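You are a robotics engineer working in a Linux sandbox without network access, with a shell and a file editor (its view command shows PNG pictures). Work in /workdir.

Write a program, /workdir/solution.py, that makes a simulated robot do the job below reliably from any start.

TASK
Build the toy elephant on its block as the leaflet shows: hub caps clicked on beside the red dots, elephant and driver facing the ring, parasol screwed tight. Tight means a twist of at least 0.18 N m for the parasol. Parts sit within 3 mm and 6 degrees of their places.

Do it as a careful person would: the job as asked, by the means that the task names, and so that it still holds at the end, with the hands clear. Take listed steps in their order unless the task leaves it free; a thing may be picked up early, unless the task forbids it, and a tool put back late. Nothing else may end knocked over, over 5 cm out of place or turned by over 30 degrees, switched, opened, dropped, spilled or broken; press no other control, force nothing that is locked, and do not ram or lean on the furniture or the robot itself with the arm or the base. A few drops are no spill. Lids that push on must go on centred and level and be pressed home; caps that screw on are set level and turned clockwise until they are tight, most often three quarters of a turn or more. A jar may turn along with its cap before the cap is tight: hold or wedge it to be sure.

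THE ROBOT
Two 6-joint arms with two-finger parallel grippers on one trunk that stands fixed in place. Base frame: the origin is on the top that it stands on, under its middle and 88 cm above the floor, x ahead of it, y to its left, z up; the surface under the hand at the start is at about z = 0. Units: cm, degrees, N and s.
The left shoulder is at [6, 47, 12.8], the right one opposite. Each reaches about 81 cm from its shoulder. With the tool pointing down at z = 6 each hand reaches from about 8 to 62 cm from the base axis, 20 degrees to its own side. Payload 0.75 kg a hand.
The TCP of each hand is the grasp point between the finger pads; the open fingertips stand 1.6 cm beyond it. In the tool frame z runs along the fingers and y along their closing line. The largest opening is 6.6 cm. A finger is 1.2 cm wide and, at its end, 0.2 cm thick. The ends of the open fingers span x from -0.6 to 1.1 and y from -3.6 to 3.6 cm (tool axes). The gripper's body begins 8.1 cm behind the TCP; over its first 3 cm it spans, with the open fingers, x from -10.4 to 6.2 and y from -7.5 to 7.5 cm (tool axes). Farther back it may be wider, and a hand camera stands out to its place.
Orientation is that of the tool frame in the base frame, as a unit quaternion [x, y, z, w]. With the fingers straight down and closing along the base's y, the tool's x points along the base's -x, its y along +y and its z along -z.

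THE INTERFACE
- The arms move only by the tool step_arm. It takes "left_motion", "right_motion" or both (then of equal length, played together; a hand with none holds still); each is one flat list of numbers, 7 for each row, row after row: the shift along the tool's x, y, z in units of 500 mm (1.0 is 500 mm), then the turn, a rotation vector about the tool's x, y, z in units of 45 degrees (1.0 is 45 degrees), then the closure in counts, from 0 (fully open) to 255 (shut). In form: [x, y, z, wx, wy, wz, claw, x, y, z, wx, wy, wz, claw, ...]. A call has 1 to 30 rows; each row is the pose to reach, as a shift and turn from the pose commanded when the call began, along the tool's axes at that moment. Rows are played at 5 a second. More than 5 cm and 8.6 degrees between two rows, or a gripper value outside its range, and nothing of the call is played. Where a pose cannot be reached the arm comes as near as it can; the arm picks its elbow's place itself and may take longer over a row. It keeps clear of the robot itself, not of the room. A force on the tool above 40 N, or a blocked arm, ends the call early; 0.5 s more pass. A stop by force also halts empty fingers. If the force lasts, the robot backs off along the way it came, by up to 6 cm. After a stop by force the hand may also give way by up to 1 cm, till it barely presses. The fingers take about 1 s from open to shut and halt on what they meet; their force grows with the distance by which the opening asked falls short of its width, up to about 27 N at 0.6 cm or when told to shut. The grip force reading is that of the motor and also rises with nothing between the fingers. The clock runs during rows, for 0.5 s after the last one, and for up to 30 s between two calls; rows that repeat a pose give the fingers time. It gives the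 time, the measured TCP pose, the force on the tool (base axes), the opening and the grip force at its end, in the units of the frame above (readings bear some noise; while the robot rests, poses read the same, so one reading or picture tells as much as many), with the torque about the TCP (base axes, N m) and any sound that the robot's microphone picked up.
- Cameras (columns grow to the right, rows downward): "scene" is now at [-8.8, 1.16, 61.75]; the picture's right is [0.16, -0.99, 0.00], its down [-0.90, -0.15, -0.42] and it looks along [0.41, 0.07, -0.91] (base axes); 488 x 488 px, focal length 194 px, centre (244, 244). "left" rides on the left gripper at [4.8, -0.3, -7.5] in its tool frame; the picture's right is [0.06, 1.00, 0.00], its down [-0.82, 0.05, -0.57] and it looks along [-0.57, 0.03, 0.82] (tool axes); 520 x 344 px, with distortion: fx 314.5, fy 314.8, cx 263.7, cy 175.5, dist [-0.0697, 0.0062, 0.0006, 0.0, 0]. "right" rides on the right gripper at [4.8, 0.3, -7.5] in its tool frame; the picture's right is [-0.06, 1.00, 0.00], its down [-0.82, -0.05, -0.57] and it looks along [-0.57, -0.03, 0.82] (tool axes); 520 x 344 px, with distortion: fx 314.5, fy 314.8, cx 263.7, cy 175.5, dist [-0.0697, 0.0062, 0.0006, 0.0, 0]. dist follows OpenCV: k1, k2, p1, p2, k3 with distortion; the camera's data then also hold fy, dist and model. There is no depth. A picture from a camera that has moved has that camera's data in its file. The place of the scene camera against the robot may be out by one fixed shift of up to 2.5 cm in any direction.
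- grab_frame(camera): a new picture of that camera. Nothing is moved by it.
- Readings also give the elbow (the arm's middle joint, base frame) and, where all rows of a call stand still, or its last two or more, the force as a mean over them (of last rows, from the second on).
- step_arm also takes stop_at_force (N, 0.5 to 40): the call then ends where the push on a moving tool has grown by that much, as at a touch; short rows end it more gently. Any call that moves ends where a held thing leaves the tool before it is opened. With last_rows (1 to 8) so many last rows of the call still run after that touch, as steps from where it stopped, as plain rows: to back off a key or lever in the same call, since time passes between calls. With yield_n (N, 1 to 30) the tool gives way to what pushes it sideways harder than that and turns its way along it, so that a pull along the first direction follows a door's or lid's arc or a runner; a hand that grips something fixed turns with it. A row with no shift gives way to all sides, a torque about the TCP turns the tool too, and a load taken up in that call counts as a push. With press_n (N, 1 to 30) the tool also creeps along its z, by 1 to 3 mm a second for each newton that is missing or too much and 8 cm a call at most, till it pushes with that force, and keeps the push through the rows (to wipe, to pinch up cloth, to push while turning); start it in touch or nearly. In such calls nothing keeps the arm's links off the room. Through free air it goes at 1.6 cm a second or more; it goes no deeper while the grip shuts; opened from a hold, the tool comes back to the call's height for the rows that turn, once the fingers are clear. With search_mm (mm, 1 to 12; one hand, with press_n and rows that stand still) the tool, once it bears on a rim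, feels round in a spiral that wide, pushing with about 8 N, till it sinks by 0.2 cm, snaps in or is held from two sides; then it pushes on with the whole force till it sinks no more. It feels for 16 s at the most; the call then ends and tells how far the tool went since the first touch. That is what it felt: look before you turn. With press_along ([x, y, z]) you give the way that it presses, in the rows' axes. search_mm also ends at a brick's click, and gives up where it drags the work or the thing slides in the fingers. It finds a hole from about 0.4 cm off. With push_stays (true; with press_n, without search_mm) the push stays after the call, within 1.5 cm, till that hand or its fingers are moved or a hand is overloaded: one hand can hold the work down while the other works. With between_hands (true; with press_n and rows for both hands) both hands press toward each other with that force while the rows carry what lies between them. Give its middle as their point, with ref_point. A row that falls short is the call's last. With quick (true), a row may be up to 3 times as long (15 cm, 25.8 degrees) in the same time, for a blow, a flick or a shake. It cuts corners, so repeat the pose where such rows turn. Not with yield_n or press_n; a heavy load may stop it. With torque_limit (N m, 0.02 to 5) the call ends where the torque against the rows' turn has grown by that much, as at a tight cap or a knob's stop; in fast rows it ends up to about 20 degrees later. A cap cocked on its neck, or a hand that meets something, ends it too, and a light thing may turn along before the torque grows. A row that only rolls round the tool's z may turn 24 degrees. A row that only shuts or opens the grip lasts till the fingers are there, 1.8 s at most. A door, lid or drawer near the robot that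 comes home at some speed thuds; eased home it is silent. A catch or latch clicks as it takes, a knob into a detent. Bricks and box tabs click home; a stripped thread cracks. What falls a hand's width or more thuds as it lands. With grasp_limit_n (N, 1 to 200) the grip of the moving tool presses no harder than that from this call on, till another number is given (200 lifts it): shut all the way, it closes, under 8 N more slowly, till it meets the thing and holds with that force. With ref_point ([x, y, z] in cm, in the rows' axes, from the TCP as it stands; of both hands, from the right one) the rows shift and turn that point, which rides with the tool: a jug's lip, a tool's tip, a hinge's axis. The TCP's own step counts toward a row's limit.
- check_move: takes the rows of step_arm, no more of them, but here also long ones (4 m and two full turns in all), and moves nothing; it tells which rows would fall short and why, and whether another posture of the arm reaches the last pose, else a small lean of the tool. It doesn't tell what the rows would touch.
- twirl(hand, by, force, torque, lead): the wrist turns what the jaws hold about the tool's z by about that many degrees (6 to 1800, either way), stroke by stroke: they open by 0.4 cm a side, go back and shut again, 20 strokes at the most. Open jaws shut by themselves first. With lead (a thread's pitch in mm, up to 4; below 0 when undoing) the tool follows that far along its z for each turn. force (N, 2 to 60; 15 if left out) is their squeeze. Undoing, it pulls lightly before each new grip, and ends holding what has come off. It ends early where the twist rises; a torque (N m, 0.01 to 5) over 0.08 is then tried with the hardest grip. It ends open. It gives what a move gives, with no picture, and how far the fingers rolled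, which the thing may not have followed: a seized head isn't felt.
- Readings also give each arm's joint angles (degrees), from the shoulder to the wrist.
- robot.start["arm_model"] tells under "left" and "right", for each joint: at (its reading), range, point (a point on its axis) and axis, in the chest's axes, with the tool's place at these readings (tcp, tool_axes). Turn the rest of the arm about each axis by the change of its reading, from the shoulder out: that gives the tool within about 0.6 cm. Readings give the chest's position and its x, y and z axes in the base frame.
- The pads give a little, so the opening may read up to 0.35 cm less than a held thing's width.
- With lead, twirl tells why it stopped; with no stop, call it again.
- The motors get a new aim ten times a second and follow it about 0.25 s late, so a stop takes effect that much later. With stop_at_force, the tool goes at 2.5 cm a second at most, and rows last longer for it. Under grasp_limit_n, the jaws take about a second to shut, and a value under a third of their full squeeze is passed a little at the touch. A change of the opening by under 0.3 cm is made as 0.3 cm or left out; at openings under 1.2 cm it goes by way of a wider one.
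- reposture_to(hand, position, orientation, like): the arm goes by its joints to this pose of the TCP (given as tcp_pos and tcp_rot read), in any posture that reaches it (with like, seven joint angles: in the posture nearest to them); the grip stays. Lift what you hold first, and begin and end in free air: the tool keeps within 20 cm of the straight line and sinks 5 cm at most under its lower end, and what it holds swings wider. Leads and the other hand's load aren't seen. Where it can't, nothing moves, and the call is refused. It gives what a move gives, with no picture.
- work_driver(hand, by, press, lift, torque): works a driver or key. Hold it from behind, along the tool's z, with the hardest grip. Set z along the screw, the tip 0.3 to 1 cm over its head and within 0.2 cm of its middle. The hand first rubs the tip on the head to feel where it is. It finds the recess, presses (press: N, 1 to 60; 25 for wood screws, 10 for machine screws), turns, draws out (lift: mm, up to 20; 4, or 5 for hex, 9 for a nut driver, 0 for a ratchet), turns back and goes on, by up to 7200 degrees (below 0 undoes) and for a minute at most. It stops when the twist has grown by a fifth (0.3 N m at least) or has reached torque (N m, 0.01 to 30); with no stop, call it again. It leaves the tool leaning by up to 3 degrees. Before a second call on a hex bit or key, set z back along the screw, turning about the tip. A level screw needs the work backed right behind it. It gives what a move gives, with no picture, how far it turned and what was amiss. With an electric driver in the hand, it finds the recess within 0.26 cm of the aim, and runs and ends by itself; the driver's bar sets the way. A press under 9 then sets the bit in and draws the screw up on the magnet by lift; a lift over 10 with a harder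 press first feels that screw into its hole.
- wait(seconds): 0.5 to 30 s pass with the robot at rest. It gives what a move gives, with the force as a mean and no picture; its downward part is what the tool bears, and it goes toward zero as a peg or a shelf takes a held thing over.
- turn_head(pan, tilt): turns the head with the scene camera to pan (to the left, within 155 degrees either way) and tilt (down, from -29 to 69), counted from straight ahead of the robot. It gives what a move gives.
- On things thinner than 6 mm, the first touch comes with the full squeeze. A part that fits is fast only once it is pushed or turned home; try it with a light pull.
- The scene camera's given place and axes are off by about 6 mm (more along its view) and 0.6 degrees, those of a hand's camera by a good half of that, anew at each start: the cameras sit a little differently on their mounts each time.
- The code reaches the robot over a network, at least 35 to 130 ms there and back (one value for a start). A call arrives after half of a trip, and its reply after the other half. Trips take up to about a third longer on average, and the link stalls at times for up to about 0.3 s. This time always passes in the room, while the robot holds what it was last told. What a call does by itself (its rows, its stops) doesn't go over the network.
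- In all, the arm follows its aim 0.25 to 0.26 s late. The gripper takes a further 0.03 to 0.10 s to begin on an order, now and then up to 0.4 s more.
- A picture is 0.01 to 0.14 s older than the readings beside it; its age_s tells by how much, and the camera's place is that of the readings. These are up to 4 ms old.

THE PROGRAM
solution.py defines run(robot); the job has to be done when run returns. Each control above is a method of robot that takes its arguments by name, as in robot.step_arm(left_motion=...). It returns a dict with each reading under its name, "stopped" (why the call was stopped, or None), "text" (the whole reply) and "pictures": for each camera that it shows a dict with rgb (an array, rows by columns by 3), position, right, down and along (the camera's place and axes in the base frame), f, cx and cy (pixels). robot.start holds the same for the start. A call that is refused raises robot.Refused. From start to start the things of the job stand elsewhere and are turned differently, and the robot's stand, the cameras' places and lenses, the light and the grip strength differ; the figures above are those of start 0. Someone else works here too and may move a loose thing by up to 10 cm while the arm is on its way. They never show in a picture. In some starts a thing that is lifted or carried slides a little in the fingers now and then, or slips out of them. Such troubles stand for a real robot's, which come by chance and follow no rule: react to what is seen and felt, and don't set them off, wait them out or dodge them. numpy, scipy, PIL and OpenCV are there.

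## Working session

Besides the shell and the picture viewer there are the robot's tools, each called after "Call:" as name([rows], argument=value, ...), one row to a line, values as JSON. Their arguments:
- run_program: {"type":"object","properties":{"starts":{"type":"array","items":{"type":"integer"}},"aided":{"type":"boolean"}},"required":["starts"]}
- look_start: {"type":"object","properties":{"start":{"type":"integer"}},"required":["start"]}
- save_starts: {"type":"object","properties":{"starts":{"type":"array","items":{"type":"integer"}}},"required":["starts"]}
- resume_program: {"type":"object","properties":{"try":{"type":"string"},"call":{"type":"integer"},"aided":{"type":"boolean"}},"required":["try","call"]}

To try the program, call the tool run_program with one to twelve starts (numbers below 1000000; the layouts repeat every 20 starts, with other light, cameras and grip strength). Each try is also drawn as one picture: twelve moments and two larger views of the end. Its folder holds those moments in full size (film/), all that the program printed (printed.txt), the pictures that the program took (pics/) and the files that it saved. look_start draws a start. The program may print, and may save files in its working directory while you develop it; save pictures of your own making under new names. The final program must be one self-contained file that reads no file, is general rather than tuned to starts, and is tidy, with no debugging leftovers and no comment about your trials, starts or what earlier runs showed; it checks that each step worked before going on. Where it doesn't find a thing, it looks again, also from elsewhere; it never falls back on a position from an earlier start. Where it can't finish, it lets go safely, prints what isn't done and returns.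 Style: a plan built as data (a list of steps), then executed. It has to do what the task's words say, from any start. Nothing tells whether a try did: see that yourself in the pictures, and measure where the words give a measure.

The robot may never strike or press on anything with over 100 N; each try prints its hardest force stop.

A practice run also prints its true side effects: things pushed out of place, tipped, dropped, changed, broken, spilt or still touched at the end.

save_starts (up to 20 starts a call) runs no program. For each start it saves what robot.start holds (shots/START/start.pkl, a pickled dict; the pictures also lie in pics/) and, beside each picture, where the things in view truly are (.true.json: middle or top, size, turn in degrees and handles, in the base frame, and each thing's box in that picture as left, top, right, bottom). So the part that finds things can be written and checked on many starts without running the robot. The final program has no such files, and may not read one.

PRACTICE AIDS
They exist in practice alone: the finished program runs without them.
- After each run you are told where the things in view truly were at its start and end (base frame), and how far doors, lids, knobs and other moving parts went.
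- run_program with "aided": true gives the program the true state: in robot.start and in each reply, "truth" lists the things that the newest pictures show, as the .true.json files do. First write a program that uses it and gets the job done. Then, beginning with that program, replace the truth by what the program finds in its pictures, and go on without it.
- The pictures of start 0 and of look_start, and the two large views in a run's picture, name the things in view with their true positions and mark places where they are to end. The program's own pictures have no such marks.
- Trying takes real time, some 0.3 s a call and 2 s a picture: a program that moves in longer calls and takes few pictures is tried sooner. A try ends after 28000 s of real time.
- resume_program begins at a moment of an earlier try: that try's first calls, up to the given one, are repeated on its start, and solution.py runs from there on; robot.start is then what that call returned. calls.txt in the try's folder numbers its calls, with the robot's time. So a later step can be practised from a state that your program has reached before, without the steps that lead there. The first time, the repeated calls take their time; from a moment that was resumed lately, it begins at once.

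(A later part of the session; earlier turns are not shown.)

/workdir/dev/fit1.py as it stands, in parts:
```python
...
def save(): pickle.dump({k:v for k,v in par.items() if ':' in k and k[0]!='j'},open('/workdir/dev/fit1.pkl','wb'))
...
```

Call:
run_program(starts=[170,171,172,173,174,175,176,177,178,179])

```text
start 170: the program ran to its end; ended at 1370 s after 668 calls; force stops 0; side effects: none; picture: runs/062_start170/film.png
truly, at the start (base frame, cm): wheeled axle middle [26.8, 19.3, 3.0], turned 95.0 degrees; spoked wheel middle [21.1, -12.5, 3.0], turned 6.0 degrees; wheeled axle middle [33.6, 19.8, 3.0], turned 95.0 degrees; spoked wheel middle [27.9, -11.7, 3.0], turned 6.0 degrees; brass elephant middle [43.3, 15.1, 5.0], turned 178.0 degrees; red saddle middle [35.4, 38.2, 1.7], turned 44.0 degrees; round seat middle [13.8, 19.1, 1.0], turned 59.0 degrees; elephant driver middle [50.4, -3.3, 2.0], turned 87.0 degrees; red hub cap middle [21.9, -18.7, 3.0], turned 7.0 degrees; red hub cap middle [28.6, -17.9, 3.0], turned 7.0 degrees; parasol middle [40.1, -12.0, 2.4], turned 148.0 degrees; toy cart middle [36.8, -2.0, 4.7], turned -90.0 degrees; axle rest middle [30.2, 19.7, 1.6], turned -85.0 degrees; wheel rack middle [24.9, -15.1, 1.2], turned -84.0 degrees; toy elephant leaflet middle [64.7, -0.5, 13.3], turned -90.0 degrees; parasol block middle [46.6, -27.0, 1.0], turned -90.0 degrees
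truly, at the end (base frame, cm): wheeled axle middle [33.2, -2.2, 4.3], turned -4.0 degrees; spoked wheel middle [41.8, -5.9, 4.2], turned 176.0 degrees; spoked wheel middle [33.0, -5.5, 4.2], turned -6.0 degrees; brass elephant middle [35.5, -1.8, 10.0], turned -95.0 degrees; red saddle middle [38.1, -2.1, 12.0], turned -93.0 degrees; round seat middle [38.1, -2.0, 14.7], turned -144.0 degrees; elephant driver middle [32.7, -1.6, 16.1], turned -95.0 degrees; red hub cap middle [41.7, -7.2, 4.3], turned -3.0 degrees; parasol middle [38.0, -2.0, 17.9], turned 132.0 degrees; parasol block middle [46.6, -27.0, 1.0], turned -90.0 degrees; axle rest middle [30.2, 19.7, 1.6], turned -86.0 degrees; wheel rack middle [24.9, -15.1, 1.2], turned -83.0 degrees
The parasol is tight at 0.49 N m.
The toy elephant is built.

start 171: the program ran to its end; ended at 1500 s after 751 calls; force stops 0; side effects: none; picture: runs/062_start171/film.png
truly, at the start (base frame, cm): wheeled axle middle [13.3, 13.0, 3.0], turned 114.0 degrees; spoked wheel middle [9.7, -15.3, 3.0], turned 27.0 degrees; wheeled axle middle [19.5, 15.8, 3.0], turned 114.0 degrees; spoked wheel middle [15.8, -12.2, 3.0], turned 27.0 degrees; brass elephant middle [29.5, 13.9, 5.0], turned -2.0 degrees; red saddle middle [15.5, 33.6, 1.7], turned -12.0 degrees; round seat middle [41.7, 22.1, 1.0], turned -170.0 degrees; elephant driver middle [32.8, -16.3, 2.0], turned 78.0 degrees; red hub cap middle [12.6, -20.8, 3.0], turned 27.0 degrees; red hub cap middle [18.7, -17.7, 3.0], turned 27.0 degrees; parasol middle [21.7, -37.9, 2.4], turned -23.0 degrees; toy cart middle [21.8, -2.0, 4.7], turned -90.0 degrees; toy elephant leaflet middle [47.8, -6.2, 13.3], turned -88.0 degrees; axle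 rest middle [16.3, 14.6, 1.6], turned -66.0 degrees; wheel rack middle [14.2, -16.4, 1.2], turned -63.0 degrees; parasol block middle [31.6, -27.0, 1.0], turned -90.0 degrees
truly, at the end (base frame, cm): wheeled axle middle [18.2, -2.2, 4.3], turned -176.0 degrees; spoked wheel middle [26.8, -5.9, 4.2], turned 176.0 degrees; wheeled axle middle [27.0, -2.6, 4.3], turned 176.0 degrees; spoked wheel middle [18.0, -5.5, 4.2], turned 175.0 degrees; brass elephant middle [20.5, -1.8, 10.0], turned -95.0 degrees; red saddle middle [23.1, -2.0, 12.0], turned 83.0 degrees; round seat middle [23.0, -2.0, 14.7], turned -168.0 degrees; elephant driver middle [17.7, -1.5, 16.1], turned -95.0 degrees; red hub cap middle [26.7, -7.2, 4.3], turned -4.0 degrees; red hub cap middle [17.9, -6.8, 4.3], turned -4.0 degrees; parasol middle [23.0, -2.0, 17.9], turned 152.0 degrees; parasol block middle [31.6, -27.0, 1.0], turned -90.0 degrees; wheel rack middle [14.2, -16.4, 1.2], turned -63.0 degrees
Setback: the driver has left the fingers.
Setback: the driver has turned in the fingers.
The parasol is tight at 0.59 N m.
The toy elephant is built.

start 172: the program ran to its end; ended at 1578 s after 755 calls; force stops 0; side effects: none; picture: runs/062_start172/film.png
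truly, at the start (base frame, cm): wheeled axle middle [18.1, 4.7, 3.0], turned 100.0 degrees; spoked wheel middle [20.3, -19.2, 3.0], turned 8.0 degrees; wheeled axle middle [24.8, 5.9, 3.0], turned 100.0 degrees; spoked wheel middle [27.0, -18.2, 3.0], turned 8.0 degrees; brass elephant middle [38.2, 14.7, 5.0], turned 0.0 degrees; red saddle middle [29.8, 27.5, 1.7], turned -1.0 degrees; round seat middle [38.0, 33.8, 1.0], turned 3.0 degrees; elephant driver middle [34.7, -14.1, 2.0], turned -12.0 degrees; red hub cap middle [21.2, -25.3, 3.0], turned 8.0 degrees; parasol middle [30.9, -37.8, 4.4], turned -88.0 degrees; toy cart middle [31.8, -7.0, 4.7], turned -90.0 degrees; toy elephant leaflet middle [53.7, 0.9, 13.3], turned -90.0 degrees; wheel rack middle [24.2, -21.6, 1.2], turned -82.0 degrees; axle rest middle [21.4, 5.5, 1.6], turned -80.0 degrees; parasol block middle [30.9, -37.8, 1.0], turned -88.0 degrees
truly, at the end (base frame, cm): wheeled axle middle [28.2, -7.2, 4.3], turned -4.0 degrees; spoked wheel middle [36.8, -11.0, 4.2], turned 134.0 degrees; wheeled axle middle [37.0, -7.6, 4.3], turned 166.0 degrees; spoked wheel middle [28.0, -10.6, 4.2], turned -4.0 degrees; brass elephant middle [30.5, -6.8, 10.0], turned -95.0 degrees; red saddle middle [32.9, -7.0, 12.0], turned -92.0 degrees; round seat middle [32.9, -7.0, 14.7], turned -150.0 degrees; elephant driver middle [27.7, -6.6, 16.1], turned -96.0 degrees; parasol middle [33.0, -7.0, 17.9], turned -41.0 degrees; parasol block middle [30.9, -37.8, 1.0], turned -88.0 degrees; wheel rack middle [24.1, -21.7, 1.2], turned -82.0 degrees
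Setback: the left hand cannot get behind the rear axle.
Setback: the left hand cannot bring the saddle there in this grip.
Setback: the saddle has turned in the fingers.
The parasol is tight at 0.58 N m.
The toy elephant is built.

start 173: the program ran to its end; ended at 1489 s after 711 calls; force stops 0; side effects: none; picture: runs/062_start173/film.png
truly, at the start (base frame, cm): wheeled axle middle [9.9, 15.3, 3.0], turned 94.0 degrees; spoked wheel middle [9.0, -17.3, 3.0], turned 11.0 degrees; wheeled axle middle [16.7, 15.8, 3.0], turned 94.0 degrees; spoked wheel middle [15.7, -16.1, 3.0], turned 11.0 degrees; brass elephant middle [33.9, 15.8, 5.0], turned -11.0 degrees; red saddle middle [32.3, 37.0, 1.7], turned 110.0 degrees; round seat middle [16.7, 29.1, 1.0], turned -115.0 degrees; elephant driver middle [38.2, 2.0, 2.0], turned 83.0 degrees; red hub cap middle [10.2, -23.4, 3.0], turned 11.0 degrees; red hub cap middle [16.9, -22.2, 3.0], turned 11.0 degrees; parasol middle [35.3, -17.8, 2.4], turned 33.0 degrees; toy cart middle [26.8, -2.0, 4.7], turned -90.0 degrees; toy elephant leaflet middle [53.8, -5.4, 13.3], turned -88.0 degrees; axle rest middle [13.3, 15.7, 1.6], turned -86.0 degrees; wheel rack middle [13.0, -19.6, 1.2], turned -79.0 degrees; parasol block middle [36.6, -27.0, 1.0], turned -90.0 degrees
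truly, at the end (base frame, cm): wheeled axle middle [23.2, -2.2, 4.3], turned -4.0 degrees; spoked wheel middle [31.8, -5.9, 4.2], turned 176.0 degrees; wheeled axle middle [32.0, -2.6, 4.3], turned -4.0 degrees; spoked wheel middle [23.0, -5.5, 4.2], turned -6.0 degrees; brass elephant middle [25.5, -1.8, 10.0], turned -95.0 degrees; red saddle middle [28.0, -2.0, 12.0], turned -96.0 degrees; round seat middle [28.1, -2.0, 14.7], turned -57.0 degrees; elephant driver middle [22.7, -1.6, 16.1], turned -95.0 degrees; red hub cap middle [31.7, -7.2, 4.3], turned 176.0 degrees; red hub cap middle [22.9, -6.8, 4.3], turned -3.0 degrees; parasol middle [28.0, -2.0, 17.9], turned 130.0 degrees; parasol block middle [36.6, -27.0, 1.0], turned -90.0 degrees; wheel rack middle [13.0, -19.7, 1.2], turned -79.0 degrees
The parasol is tight at 0.68 N m.
The toy elephant is built.

start 174: the program ran to its end; ended at 1333 s after 656 calls; force stops 0; side effects: none; picture: runs/062_start174/film.png
truly, at the start (base frame, cm): wheeled axle middle [28.2, 19.7, 3.0], turned 87.0 degrees; spoked wheel middle [17.1, -10.9, 3.0], turned -1.0 degrees; wheeled axle middle [35.0, 19.3, 3.0], turned 87.0 degrees; spoked wheel middle [23.9, -11.0, 3.0], turned -1.0 degrees; brass elephant middle [46.8, 11.5, 5.0], turned -4.0 degrees; red saddle middle [40.5, 34.8, 1.7], turned 113.0 degrees; round seat middle [26.4, 2.5, 1.0], turned -142.0 degrees; elephant driver middle [47.7, -16.8, 2.0], turned -95.0 degrees; red hub cap middle [17.0, -17.1, 3.0], turned 0.0 degrees; parasol middle [39.2, -39.4, 2.4], turned 167.0 degrees; toy cart middle [36.8, -2.0, 4.7], turned -90.0 degrees; axle rest middle [31.6, 19.7, 1.6], turned -93.0 degrees; wheel rack middle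 [20.5, -13.9, 1.2], turned -91.0 degrees; parasol block middle [46.6, -27.0, 1.0], turned -90.0 degrees; toy elephant leaflet middle [63.8, -3.5, 13.3], turned -90.0 degrees
truly, at the end (base frame, cm): wheeled axle middle [33.2, -2.3, 4.3], turned -2.0 degrees; spoked wheel middle [33.1, -5.6, 4.2], turned -2.0 degrees; brass elephant middle [35.6, -1.9, 10.0], turned -93.0 degrees; red saddle middle [38.0, -2.1, 12.0], turned -91.0 degrees; round seat middle [38.1, -2.1, 14.7], turned 152.0 degrees; elephant driver middle [32.7, -1.8, 16.1], turned -93.0 degrees; parasol middle [38.1, -2.1, 17.9], turned 146.0 degrees; parasol block middle [46.6, -27.0, 1.0], turned -90.0 degrees; axle rest middle [31.5, 19.7, 1.6], turned -93.0 degrees; wheel rack middle [20.2, -14.1, 1.2], turned -91.0 degrees
The parasol is tight at 0.55 N m.
The toy elephant is built.

start 175: the program ran to its end; ended at 1532 s after 779 calls; force stops 0; side effects: none; picture: runs/062_start175/film.png
truly, at the start (base frame, cm): wheeled axle middle [22.2, 19.7, 3.0], turned 63.0 degrees; spoked wheel middle [30.6, -13.2, 3.0], turned -20.0 degrees; wheeled axle middle [28.2, 16.6, 3.0], turned 63.0 degrees; spoked wheel middle [37.0, -15.5, 3.0], turned -20.0 degrees; brass elephant middle [46.9, 16.7, 5.0], turned -174.0 degrees; red saddle middle [18.6, 33.6, 1.7], turned -144.0 degrees; round seat middle [33.5, 35.2, 1.0], turned -125.0 degrees; elephant driver middle [46.6, -9.2, 2.0], turned 9.0 degrees; red hub cap middle [28.5, -19.0, 3.0], turned -20.0 degrees; red hub cap middle [34.9, -21.4, 3.0], turned -20.0 degrees; parasol middle [41.9, -39.7, 2.4], turned -70.0 degrees; toy cart middle [36.8, -2.0, 4.7], turned -90.0 degrees; axle rest middle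 [25.3, 18.3, 1.6], turned -117.0 degrees; wheel rack middle [32.9, -17.2, 1.2], turned -110.0 degrees; parasol block middle [46.6, -27.0, 1.0], turned -90.0 degrees; toy elephant leaflet middle [63.2, -2.0, 13.3], turned -89.0 degrees
truly, at the end (base frame, cm): wheeled axle middle [33.2, -2.2, 4.3], turned -4.0 degrees; wheeled axle middle [42.0, -2.6, 4.3], turned 176.0 degrees; spoked wheel middle [33.0, -5.5, 4.2], turned -6.0 degrees; brass elephant middle [35.5, -1.8, 10.0], turned -95.0 degrees; red saddle middle [38.0, -1.9, 12.0], turned 87.0 degrees; round seat middle [38.1, -2.0, 14.7], turned 69.0 degrees; elephant driver middle [32.8, -1.6, 16.1], turned -95.0 degrees; parasol middle [38.0, -2.0, 17.9], turned 143.0 degrees; axle rest middle [24.5, 20.3, 1.6], turned -117.0 degrees; parasol block middle [46.6, -27.0, 1.0], turned -90.0 degrees; wheel rack middle [32.8, -17.3, 1.2], turned -110.0 degrees
Setback: the elephant has left the fingers.
The parasol is tight at 0.41 N m.
The toy elephant is built.

start 176: the program ran to its end; ended at 1529 s after 750 calls; force stops 2, the hardest at 40 N; side effects: none; picture: runs/062_start176/film.png
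truly, at the start (base frame, cm): wheeled axle middle [22.3, 17.3, 3.0], turned 84.0 degrees; spoked wheel middle [16.8, -10.1, 3.0], turned -26.0 degrees; wheeled axle middle [29.0, 16.6, 3.0], turned 84.0 degrees; spoked wheel middle [22.9, -13.2, 3.0], turned -26.0 degrees; brass elephant middle [44.0, 15.1, 5.0], turned -175.0 degrees; red saddle middle [32.0, 37.7, 1.7], turned 41.0 degrees; round seat middle [35.0, 29.1, 1.0], turned 0.0 degrees; elephant driver middle [33.3, -16.4, 2.0], turned -85.0 degrees; red hub cap middle [14.0, -15.7, 3.0], turned -26.0 degrees; red hub cap middle [20.1, -18.8, 3.0], turned -26.0 degrees; parasol middle [37.6, -33.3, 2.4], turned 178.0 degrees; axle rest middle [25.7, 17.1, 1.6], turned -96.0 degrees; toy cart middle [36.8, -2.0, 4.7], turned -90.0 degrees; wheel rack middle [18.6, -14.4, 1.2], turned -116.0 degrees; toy elephant leaflet middle [59.7, -0.8, 13.3], turned -87.0 degrees; parasol block middle [46.6, -27.0, 1.0], turned -90.0 degrees
truly, at the end (base frame, cm): wheeled axle middle [33.2, -2.2, 4.3], turned -4.0 degrees; spoked wheel middle [41.8, -6.0, 4.2], turned 176.0 degrees; wheeled axle middle [42.0, -2.6, 4.3], turned 170.0 degrees; spoked wheel middle [33.0, -5.6, 4.2], turned -5.0 degrees; brass elephant middle [35.5, -1.8, 10.0], turned -95.0 degrees; red saddle middle [38.0, -2.0, 12.0], turned -97.0 degrees; round seat middle [38.0, -2.1, 14.7], turned -115.0 degrees; elephant driver middle [32.7, -1.6, 16.1], turned -95.0 degrees; red hub cap middle [41.7, -7.2, 4.3], turned -4.0 degrees; parasol middle [38.0, -2.0, 17.9], turned 94.0 degrees; parasol block middle [46.6, -27.0, 1.0], turned -90.0 degrees; axle rest middle [25.7, 17.1, 1.6], turned -96.0 degrees; wheel rack middle [18.5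, -14.5, 1.2], turned -117.0 degrees
Setback: the right hand was stopped on its way.
Setback: the rear cap is blocked on its way in.
The parasol is tight at 0.61 N m.
The toy elephant is built.

start 177: the program ran to its end; ended at 1461 s after 730 calls; force stops 1, the hardest at 40 N; side effects: none; picture: runs/062_start177/film.png
truly, at the start (base frame, cm): wheeled axle middle [14.4, 10.5, 3.0], turned 112.0 degrees; spoked wheel middle [13.1, -16.3, 3.0], turned -10.0 degrees; wheeled axle middle [20.7, 13.0, 3.0], turned 112.0 degrees; spoked wheel middle [19.8, -17.5, 3.0], turned -10.0 degrees; brass elephant middle [30.9, 16.0, 5.0], turned 2.0 degrees; red saddle middle [1.5, 13.4, 1.7], turned -95.0 degrees; round seat middle [37.7, 24.6, 1.0], turned 0.0 degrees; elephant driver middle [32.2, -21.2, 2.0], turned -162.0 degrees; red hub cap middle [12.0, -22.4, 3.0], turned -10.0 degrees; red hub cap middle [18.7, -23.7, 3.0], turned -10.0 degrees; parasol middle [37.0, -40.5, 2.4], turned -145.0 degrees; toy cart middle [21.8, -7.0, 4.7], turned -90.0 degrees; toy elephant leaflet middle [49.6, -7.8, 13.3], turned -90.0 degrees; axle rest middle [17.5, 11.9, 1.6], turned -68.0 degrees; parasol block middle [31.6, -32.0, 1.0], turned -90.0 degrees; wheel rack middle [16.0, -19.9, 1.2], turned -100.0 degrees
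truly, at the end (base frame, cm): wheeled axle middle [18.2, -7.2, 4.3], turned -2.0 degrees; spoked wheel middle [26.8, -11.0, 4.2], turned 176.0 degrees; wheeled axle middle [27.0, -7.6, 4.3], turned 140.0 degrees; spoked wheel middle [18.0, -10.6, 4.2], turned -9.0 degrees; brass elephant middle [20.5, -6.8, 10.0], turned -95.0 degrees; red saddle middle [23.0, -7.0, 12.0], turned -97.0 degrees; round seat middle [23.0, -7.0, 14.7], turned -122.0 degrees; elephant driver middle [17.7, -6.6, 16.1], turned -97.0 degrees; red hub cap middle [26.7, -12.2, 4.3], turned -3.0 degrees; red hub cap middle [17.9, -11.8, 4.3], turned 176.0 degrees; parasol middle [23.0, -7.0, 17.9], turned 175.0 degrees; parasol block middle [31.6, -32.0, 1.0], turned -90.0 degrees; wheel rack middle [14.6, -19.3, 1.2], turned -100.0 degrees
Setback: the elephant is not where it was.
The parasol is tight at 0.62 N m.
The toy elephant is built.

start 178: the program ran to its end; ended at 1611 s after 801 calls; force stops 1, the hardest at 40 N; side effects: none; picture: runs/062_start178/film.png
truly, at the start (base frame, cm): wheeled axle middle [11.2, 25.3, 3.0], turned 53.0 degrees; spoked wheel middle [16.2, -5.2, 3.0], turned 5.0 degrees; wheeled axle middle [16.6, 21.2, 3.0], turned 53.0 degrees; spoked wheel middle [23.0, -4.6, 3.0], turned 5.0 degrees; brass elephant middle [35.9, 20.1, 5.0], turned -15.0 degrees; red saddle middle [26.1, 41.4, 1.7], turned 72.0 degrees; round seat middle [48.5, 31.8, 1.0], turned 115.0 degrees; elephant driver middle [39.5, -10.4, 2.0], turned 93.0 degrees; red hub cap middle [16.8, -11.4, 3.0], turned 5.0 degrees; red hub cap middle [23.6, -10.8, 3.0], turned 5.0 degrees; parasol middle [23.6, -33.5, 2.4], turned 62.0 degrees; toy cart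 middle [26.7, 3.0, 4.7], turned -90.0 degrees; wheel rack middle [20.0, -7.9, 1.2], turned -85.0 degrees; toy elephant leaflet middle [54.0, -1.4, 13.3], turned -92.0 degrees; parasol block middle [36.6, -22.0, 1.0], turned -90.0 degrees; axle rest middle [14.0, 23.4, 1.6], turned -127.0 degrees
truly, at the end (base frame, cm): wheeled axle middle [23.2, 2.8, 4.3], turned -3.0 degrees; spoked wheel middle [31.8, -0.9, 4.2], turned 177.0 degrees; wheeled axle middle [32.0, 2.4, 4.3], turned 174.0 degrees; spoked wheel middle [23.0, -0.5, 4.2], turned -7.0 degrees; brass elephant middle [25.5, 3.2, 10.0], turned -95.0 degrees; red saddle middle [28.0, 3.0, 12.0], turned -92.0 degrees; round seat middle [28.0, 3.0, 14.7], turned 110.0 degrees; elephant driver middle [22.7, 3.5, 16.1], turned -95.0 degrees; red hub cap middle [31.7, -2.2, 4.3], turned 177.0 degrees; red hub cap middle [22.9, -1.8, 4.3], turned -3.0 degrees; parasol middle [28.0, 3.0, 17.9], turned -154.0 degrees; parasol block middle [36.6, -22.0, 1.0], turned -90.0 degrees; axle rest middle [14.3, 23.1, 1.6], turned -127.0 degrees
Setback: the front cap does not go in.
The parasol is tight at 0.41 N m.
The toy elephant is built.

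start 179: the program ran to its end; ended at 287 s after 99 calls; force stops 0; side effects: none; picture: runs/062_start179/film.png
truly, at the start (base frame, cm): wheeled axle middle [7.1, 15.3, 3.0], turned 96.0 degrees; spoked wheel middle [7.4, -12.7, 3.0], turned 17.0 degrees; wheeled axle middle [13.9, 16.0, 3.0], turned 96.0 degrees; spoked wheel middle [13.9, -10.8, 3.0], turned 17.0 degrees; brass elephant middle [35.8, 17.3, 5.0], turned 24.0 degrees; red saddle middle [35.0, 35.3, 1.7], turned -180.0 degrees; round seat middle [16.9, 29.3, 1.0], turned 15.0 degrees; elephant driver middle [39.3, -1.8, 2.0], turned 47.0 degrees; parasol middle [19.8, -33.7, 2.4], turned 158.0 degrees; toy cart middle [26.8, -2.0, 4.7], turned -90.0 degrees; toy elephant leaflet middle [54.8, -3.4, 13.3], turned -89.0 degrees; parasol block middle [36.6, -27.0, 1.0], turned -90.0 degrees; wheel rack middle [11.6, -14.6, 1.2], turned -73.0 degrees; axle rest middle [10.5, 15.8, 1.6], turned -84.0 degrees
truly, at the end (base frame, cm): wheeled axle middle [23.2, -2.3, 4.3], turned 0.0 degrees; spoked wheel middle [7.4, -12.7, 3.0], turned 17.0 degrees; wheeled axle middle [14.6, 15.7, 3.0], turned 6.0 degrees; spoked wheel middle [13.9, -10.8, 3.0], turned 17.0 degrees; brass elephant middle [28.4, 13.7, 2.7], turned 105.0 degrees; red saddle middle [35.0, 35.3, 1.7], turned -180.0 degrees; round seat middle [16.9, 29.3, 1.0], turned 15.0 degrees; elephant driver middle [39.3, -1.8, 2.0], turned 47.0 degrees; parasol middle [19.8, -33.7, 2.4], turned 158.0 degrees; parasol block middle [36.6, -27.0, 1.0], turned -90.0 degrees
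Setback: the elephant cannot be moved out of the way.
Setback: the elephant cannot be moved out of the way.
Setback: the elephant cannot be moved out of the way.
Setback: the elephant cannot be moved out of the way.
Setback: the elephant cannot be moved out of the way.
Setback: the elephant cannot be moved out of the way.
Setback: the elephant cannot be moved out of the way.
Not done: front axle, rear axle, front wheel, rear wheel, front cap, rear cap, elephant, saddle, seat, driver, parasol.
```

```bash
cd /workdir; ls runs/062_start179/pics/*.png | xargs -n1 basename | sort -n | tr '\n' ' '; python3 - <<'E'
import glob,os
from PIL import Image,ImageDraw
pics=sorted(glob.glob('/workdir/runs/062_start179/pics/*.png'),key=lambda p:int(os.path.basename(p).split('_')[0]))
pics=[p for p in pics if int(os.path.basename(p).split('_')[0])>55][:20]
S=Image.new('RGB',(520*4,344*5))
for k,p in enumerate(pics):
    im=Image.open(p).convert('RGB')
    im=im.crop((130,160,390,332)).resize((520,344),Image.BICUBIC) if 'scene' in p else im.rotate(180)
    ImageDraw.Draw(im).text((4,4),os.path.basename(p),fill=(255,255,0)); S.paste(im,(k%4*520,k//4*344))
S.save('/tmp/a.png')
E
sed -n 55,100p runs/062_start179/calls.txt | tr '\n' ';'
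```

```text
000_left.png 000_right.png 000_scene.png 004_scene.png 008_right.png 011_right.png 013_right.png 019_left.png 023_left.png 028_left.png 030_left.png 038_left.png 043_left.png 046_left.png 051_left.png 054_left.png 057_left.png 063_left.png 065_left.png 068_left.png 070_left.png 075_left.png 079_scene.png 081_left.png 082_left.png 085_left.png 089_scene.png 093_left.png 097_scene.png 099_left.png 102_scene.png 105_left.png 109_scene.png 112_left.png 116_scene.png 118_left.png 121_scene.png 123_left.png 55 122.3 s grab_frame;56 124.9 s step_arm;57 126.4 s step_arm;58 129.4 s step_arm;59 129.6 s grab_frame;60 131.3 s step_arm;61 136.8 s step_arm;62 136.9 s grab_frame;63 141.6 s step_arm;64 141.7 s grab_frame;65 145.8 s grab_frame;66 151.1 s step_arm;67 151.3 s grab_frame;68 164.9 s step_arm;69 165.7 s step_arm;70 165.8 s grab_frame;71 172.6 s step_arm;72 175.0 s step_arm;73 175.2 s grab_frame;74 186.9 s step_arm;75 189.4 s step_arm;76 189.5 s grab_frame;77 195.5 s step_arm;78 195.6 s grab_frame;79 206.0 s step_arm;80 206.1 s grab_frame;81 212.9 s step_arm;82 214.3 s step_arm;83 214.5 s grab_frame;84 225.1 s step_arm;85 226.6 s step_arm;86 226.7 s grab_frame;87 233.5 s step_arm;88 236.4 s step_arm;89 236.5 s grab_frame;90 248.7 s step_arm;91 251.5 s step_arm;92 251.7 s grab_frame;93 258.2 s step_arm;94 258.4 s grab_frame;95 269.5 s step_arm;96 269.6 s grab_frame;97 276.2 s step_arm;98 276.3 s grab_frame;99 287.4 s step_arm;
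```

View /tmp/a.png

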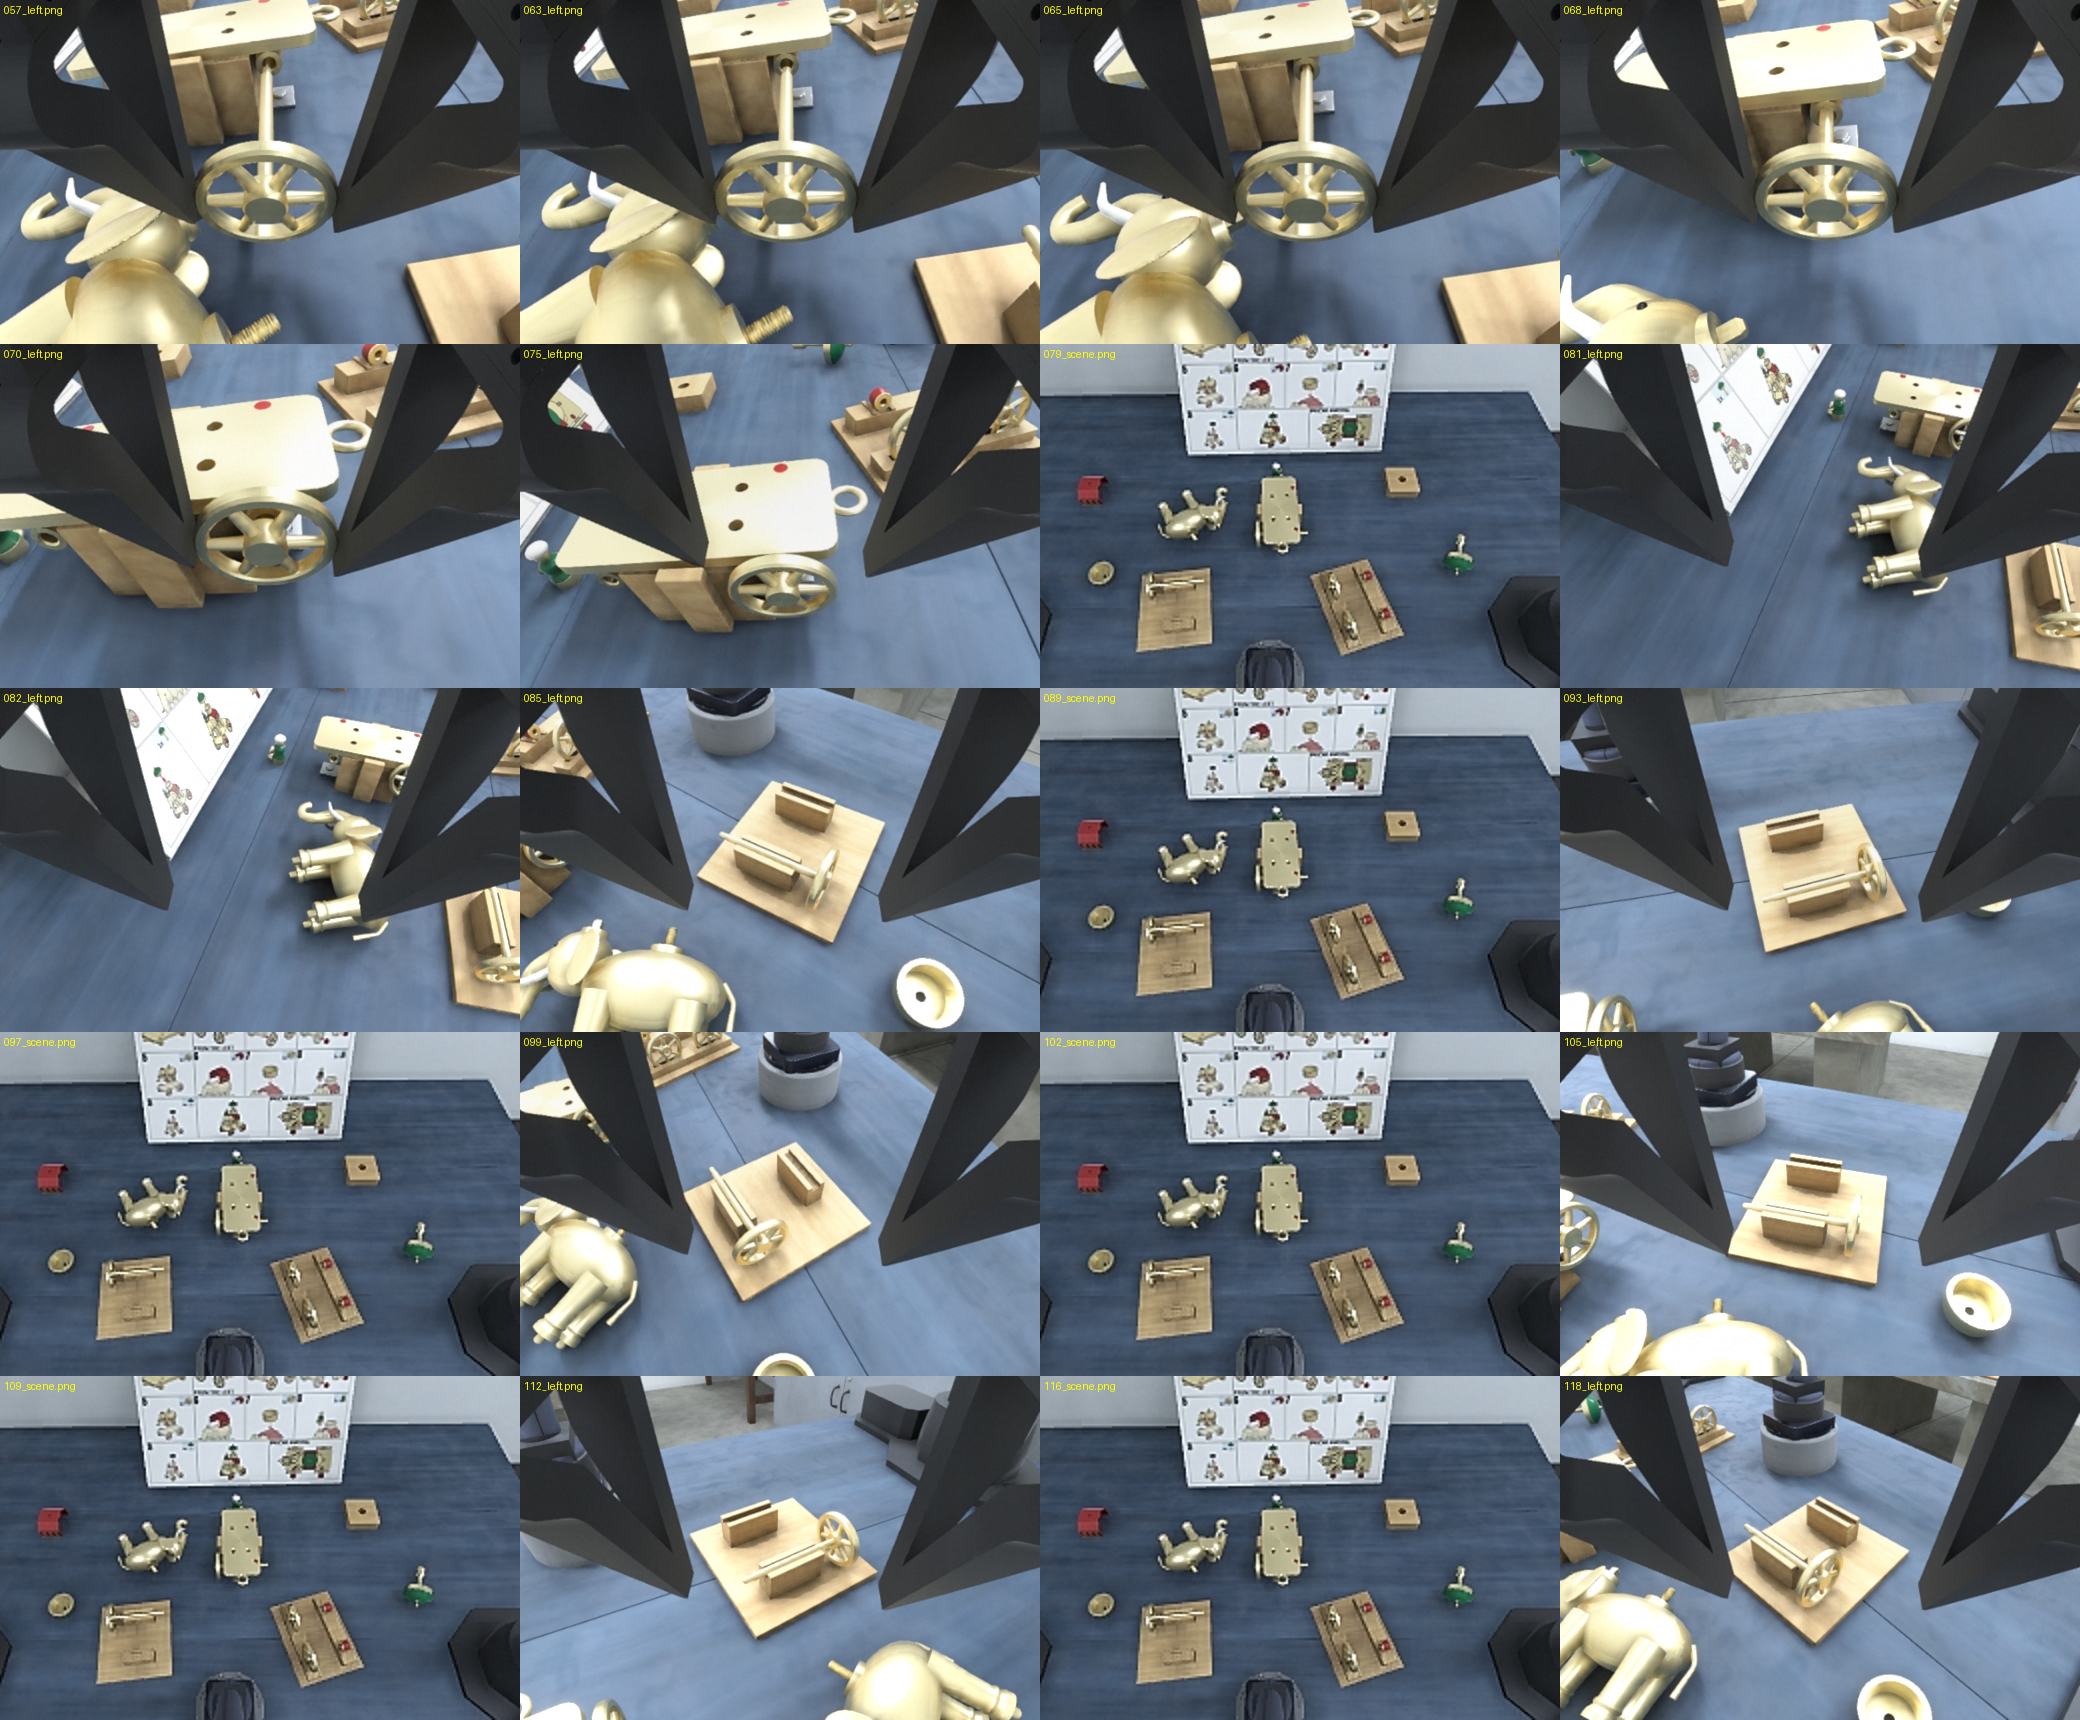

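```bash
cd /workdir; cat src/i_grips.py; grep -n "KINDS" -A22 src/f_scene.py | head -60; grep -n "def elephant_solids" -A32 src/c_models.py
```

```text
# ---------------------------------------------------------------- ways to hold a part

# The fingers close on `middle` along the thing's y axis, turned about z by `facing`, or about x by `roll`. They
# touch it with one of the `pads` (x and z in the tool's frame), the first being best. The tool points along the
# thing's -z axis, turned likewise, and then leans about the closing line, at best by `lean`.
Pinch = namedtuple("Pinch", "middle facing width pads lean leans cost roll", defaults=[0, 0])
RIM_PADS, PADS = [(-0.05, 1.1), (0.05, 1.35)], [(0.3, 0.9), (0.3, 1.35)]
PINCHES = {
    "axle": [Pinch((0, 0, 0), 0, 4.76, RIM_PADS, -120, (-170, -80)), Pinch((0, 0, 0), 0, 4.76, RIM_PADS, 40, (30, 50)),
             *(Pinch((0, 0, 3.5), 0, 0.58, PADS[:1], lean, (lean - 10, lean + 10), 6) for lean in (60, -60))],
    "wheel": [Pinch((0, 0, 0), 0, 4.76, RIM_PADS, 60, (10, 90))],
    "cap": [Pinch((0, 0, 0.78), 0, 1.6, [(0.35, 1.33)], 60, (10, 120)),
            *(Pinch((0, 0, 0.77), 0, 1.53, [(0.35, 1.33)], 0, (0, 0), 3, roll) for roll in (90, -90))],
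    "elephant": [*(Pinch((-0.3, 0, 5.5), facing, 4.92, [(0.3, 0.7)], 0, (-60, 60)) for facing in (0, 180)),
                 *(Pinch((0.1, 0.65 * side, 5.64), 90 + 90 * way * side, 4.4, PADS[1:], 0, (-20, 20), 6, 90 * way)
                   for side in (1, -1) for way in (1, -1))],
    "saddle": [Pinch((0, 0, -1.6), 0, 5.6, PADS, -10, (-130, 130)),
               *(Pinch((0, y, 0), 90, 4.0, PADS[:1], 0, (-30, 30), 4 + abs(y)) for y in (-1, 0, 1)),
               *(Pinch((0, 2.1 * side, -0.5), 90, 4.0, PADS[:1], 45 * side, (-130, 130), 6) for side in (1, -1))],
    "seat": [Pinch((0, 0, 1.86), 0, 4.16, PADS, -10, (-140, 140)),
             Pinch((0, 0, 0.8), 0, 3.72, PADS[1:], 180, (120, 240), 4)],
    "driver": [*(Pinch((0, 0, 0.75), facing, 1.75, [(0.3, 1.3)], 0, (-110, 110), facing / 60) for facing in (0, 180)),
               *(Pinch((-0.35, 0, 0.65), facing, 2.37, [(0.3, 1.3)], 0, (-110, 110), 6) for facing in (90, 270)),
               *(Pinch((0, 0, 3.55), facing, 1.4, [(0.3, 1.25)], 0, (-90, 90), 5) for facing in range(0, 360, 15))],
    "parasol": [Pinch((0, 0, 5.2), 0, 4.8, PADS, -10, (-120, 120))],
    "rest": [Pinch((1.2, y, 2.5), facing, 1.78, PADS[:1], 0, (-30, 30)) for y in (-3.4, 3.4) for facing in (0, 180)],
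    "rack": [Pinch((-3.2, 0, 1.5), facing, 2.36, PADS[1:], 0, (-30, 30)) for facing in (90, 270)],
    "holder": [Pinch((0, 0, 1.3), 0, 6.0, PADS, 0, (-50, 50))],
}
Grip = namedtuple("Grip", "pose middle width cost")
Hold = namedtuple("Hold", "cost hand grip turned")
# How much wider than a thing the fingers are taken to be as they come to it.
PICK_GAP = 0.8


@lru_cache
def grips_of(thing):
    """The ways to hold a thing, each with the tool's pose in the thing's frame."""
    grips = [Grip(shift(pinch.middle) @ rz(pinch.facing) @ rx(pinch.roll) @ ry(lean) @ DOWN @ shift(-x, 0, -z),
                  np.array(pinch.middle, float), pinch.width, pinch.cost + abs(lean - pinch.lean) / 25 + 1.5 * rank)
             for pinch in PINCHES[thing.name.split()[-1]] for rank, (x, z) in enumerate(pinch.pads)
             for lean in range(pinch.leans[0], pinch.leans[1] + 1, 10)]
    return [grip for grip in grips for balls in [np.vstack([HAND_BALLS, finger_balls(grip.width + PICK_GAP)])]
            if (thing.shape.tree.query(apply(grip.pose, balls[:, :3]))[0] > balls[:, 3]).all()]


@lru_cache
def look_alikes(thing):
    """The turns that leave a thing looking the same."""
    turns = [rz(angle) for angle in np.arange(0, 360, 360 / (thing.kind.spins or 36))]
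    return np.array(turns + [rx(180) @ turned for turned in turns if thing.name.endswith("wheel")])


def passage(tools, way):
    """The poses that a tool passes at a thing: there, backed off from it, and along the thing's way out."""
    shares = np.linspace(0, 1, int(norm(way) / 2.5) + 2)[1:]
    return np.array([tools, tools @ shift(0, 0, -STAND_OFF), *(shift(way * share) @ tools for share in shares)])


def hold_costs(hand, tools, opening, way, but, least=0.12):
    """How awkward these tool poses are, with the fingers so far open, on a thing that comes or goes by some shift."""
    joints = hand.joints_to(passage(tools, way))
    costs = np.where(abs(joints - joints[0]).max((0, -1)) < 50, hand.awkwardness(joints).max(0), np.inf)
    room = np.ones(costs.shape)
    for stage in joints:
        left = (costs < np.inf) & (room > least)
        if left.any():
            rooms = hand.clearance(stage[left], min(opening, FULL_OPENING), but=but, most=1.0, alone=True)
            room[left] = np.minimum(room[left], rooms)
    return np.where(room > least, costs + 4 * (1 - room) ** 3, np.inf)


def grip_costs(hand, thing, pose, way, gap, but):
    """The cost of each grip on a thing at some pose, for each of the thing's look-alike turns."""
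    grips = grips_of(thing)
    tools = pose @ look_alikes(thing) @ np.array([grip.pose for grip in grips])[:, None]
    costs, widths = np.empty(tools.shape[:2]), np.array([grip.width for grip in grips])
    for width in set(widths):
        costs[widths == width] = hold_costs(hand, tools[widths == width], width + gap, way, [thing, *but])
    return costs


def best_hold(thing, pick_costs, place_costs=None):
    """The best hand and grip, given each hand's costs where the thing lies and where it is to go."""
    grips, holds = grips_of(thing), []
    for hand, costs in pick_costs.items():
        totals = costs.min(1) + [grip.cost for grip in grips] + (place_costs[hand].min(1) if place_costs else 0)
        best = totals.argmin()
        holds.append(Hold(totals[best], hand, grips[best], look_alikes(thing)[costs[best].argmin()]))
    return min(holds, key=lambda hold: hold.cost)


5:KINDS = {
6-    "leaflet": Kind(leaflet_solids, 1, [Z]),
7-    "block": Kind(stand_solids, 1, [Z]),
8-    "cart": Kind(cart_solids, 1, [Z]),
9-    "rest": Kind(rest_solids, 1, [Z]),
10-    "rack": Kind(rack_solids, 1, [Z]),
11-    "holder": Kind(holder_solids, 4, [Z]),
12-    "elephant": Kind(elephant_solids, 1, [Z, (0.1, 1, 0), (0.1, -1, 0)]),
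13-    "saddle": Kind(saddle_solids, 2, [Z, -Z, X, Y]),
14-    "parasol": Kind(parasol_solids, 0, [X, (0.64, 0, -0.77), (0.94, 0, 0.35)]),
15-    "seat": Kind(seat_solids, 0, [Z, -Z, (1, 0, 0.17)]),
16-    "driver": Kind(driver_solids, 1, [Z, -X, (-0.1, 1, 0), (-0.1, -1, 0), (-0.7, 0.7, 0), (-0.7, -0.7, 0),
17-                                      (0.97, 0, 0.25)]),
18-    "axle": Kind(axle_solids, 0, [(0.97, 0, -0.25), Z]),
19-    "wheel": Kind(wheel_solids, 0, [Z, X]),
20-    "cap": Kind(cap_solids, 0, [X, Z]),
21-}
22-
23-# Where the fixtures hold the parts: the fixture, the part's pose in it, and its play in cm and degrees.
24-ENDS = {"front": -1, "rear": 1}
25-STEADY, FIXTURES = ("leaflet", "block", "cart"), ("rest", "rack", "holder")
26-NESTS = {"cart": ("block", np.eye(4), (0.1, 0.08, 0.02), (0.1, 0.1, 0.8)),
27-         "parasol": ("holder", shift(0, 0, 0.62), (0.08, 0.08, 0.04), (2, 2, 0))}
--
39:        self.name, self.kind = name, KINDS[name.split()[-1]]
40-        self.shape = shape_of(self.kind.solids)
41-        self.found, self.new, self.confirmed, self.fit = False, True, False, None
42-        self.slid, self.last_seen = np.zeros(3), None
43-
44-    @property
45-    def middle(self):
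46-        return apply(self.pose, self.shape.middle)
47-
48-    def resting(self, up):
49-        """Its pose on the table with this way up, and with its middle over the origin."""
50-        pose = turn_onto(up, Z) if angle_between(up, Z) < 179 else rx(180)
51-        return shift(*-apply(pose, self.shape.middle)[:2], -apply(pose, self.shape.vertices)[:, 2].min()) @ pose
52-
53-    def differs(self, pose, other):
54-        """Whether two poses are too far apart for a fit to get from one to the other."""
55-        off = inv(pose) @ other
56-        turned = norm(twist_of(off)[3:]) if self.kind.spins else angle_between(off[:3, 2], Z)
57-        return norm(apply(off, self.shape.middle) - self.shape.middle) > 1.3 or turned > 20
58-
59-    def on_table(self, pose, aside, yaw):
60-        """The covariance of this pose on the table, when it may have slid and turned so much."""
61-        upright = self.kind.ups[0] is Z and pose[2, 2] > 0.99
80:def elephant_solids():
81-    """From the middle between its soles; x points to the tail."""
82-    solids = [egg((2.06, 2.47, 4.27), shift(0.02, 0, 5.49) @ ry(90), 32),
83-              egg((1.7, 1.76, 1.85), shift(-5.03, 0, 6.54) @ ry(90)),
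84-              lathe([(1.14, 7.4), (1.14, 7.83)], shift(0.1, 0, 0)),
85-              lathe([(0.27, 7.83), (0.27, 9.35)], shift(0.1, 0, 0), 12),
86-              lathe([(0.87, 7.9), (0.87, 8.4)], shift(-4.83, 0, 0)),
87-              box((-4.83 - 0.25, -0.25, 8.4), (-4.83 + 0.25, 0.25, 9.08)),
88-              hose([(-6.11, 0, 6.42), (-7.45, 0, 5.37), (-7.59, 0, 4.02), (-7.74, 0, 2.59), (-8.45, 0, 2.12),
89-                    (-9.08, 0, 2.35), (-9.44, 0, 3.21)], (1.04, 0.78, 0.62, 0.49, 0.38, 0.34, 0.31), weight=0.5),
90-              hose([(4.15, 0, 6.15), (4.85, 0, 5.2), (4.81, 0, 2.85)], (0.16, 0.17, 0.22), weight=0.3)]
91-    for side in (1, -1):
92-        solids += [egg((1.64, 1.18, 0.2), shift(-3.92, 2.16 * side, 6.32) @ rz(32.0 * side) @ ry(90) @ rx(90),
93-                       weight=0.5),
94-                   hose([(-6.09, 0.94 * side, 5.52), (-6.88, 1.23 * side, 4.77), (-7.81, 1.31 * side, 4.63)],
95-                        (0.24, 0.19, 0.08), colour=WHITE, weight=0.3)]
96-        for x in (-2.5, 2.5):
97-            solids += [lathe([(0.87, 0), (0.87, 0.46), (0.78, 0.72), (0.83, 0.9), (0.72, 1.24), (0.82, 2.94),
98-                              (1.03, 4.65)], shift(x, 1.35 * side, 0), 16),
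99-                       lathe([(0.24, -0.5), (0.29, -0.41), (0.29, 0)], shift(x, 1.35 * side, 0), 12)]
100-    return solids
101-
102-
103-def saddle_solids():
104-    """From the lower end of its hole; the flaps hang down on either side of x."""
105-    half = np.array([(2.8, -2.93, 2.6, -2.93), (2.8, -1.04, 2.6, -1.15), (1.39, 0.23, 1.3, 0)])
106-    rings = [[(-2.0, v, w), (2.0, v, w), (2.0, y, z), (-2.0, y, z)]
107-             for y, z, v, w in np.vstack([half, half[::-1] * (-1, 1, -1, 1)])]
108-    return [loft(rings, RED), spot(0.34, shift(0, 0, 0.23), HOLE),
109-            *(box((-2.0, 2.6 * side, -3.2), (2.0, 2.8 * side, -2.93), weight=0.5) for side in (1, -1))]
110-
111-
112-def seat_solids():
```

```bash
cd /workdir; ls; ls runs/062_start179; ls runs/062_start179/pics | head -100; cmp solution.py /tmp/final_v2.py && echo same
```

```text
dev
pics
runs
shots
solution.py
src
start0
calls.txt
film
film.png
pics
printed.txt
solution.py
000_left.json
000_left.png
000_right.json
000_right.png
000_scene.json
000_scene.png
004_scene.json
004_scene.png
008_right.json
008_right.png
011_right.json
011_right.png
013_right.json
013_right.png
019_left.json
019_left.png
023_left.json
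023_left.png
028_left.json
028_left.png
030_left.json
030_left.png
038_left.json
038_left.png
043_left.json
043_left.png
046_left.json
046_left.png
051_left.json
051_left.png
054_left.json
054_left.png
057_left.json
057_left.png
063_left.json
063_left.png
065_left.json
065_left.png
068_left.json
068_left.png
070_left.json
070_left.png
075_left.json
075_left.png
079_scene.json
079_scene.png
081_left.json
081_left.png
082_left.json
082_left.png
085_left.json
085_left.png
089_scene.json
089_scene.png
093_left.json
093_left.png
097_scene.json
097_scene.png
099_left.json
099_left.png
102_scene.json
102_scene.png
105_left.json
105_left.png
109_scene.json
109_scene.png
112_left.json
112_left.png
116_scene.json
116_scene.png
118_left.json
118_left.png
121_scene.json
121_scene.png
123_left.json
123_left.png
same
```

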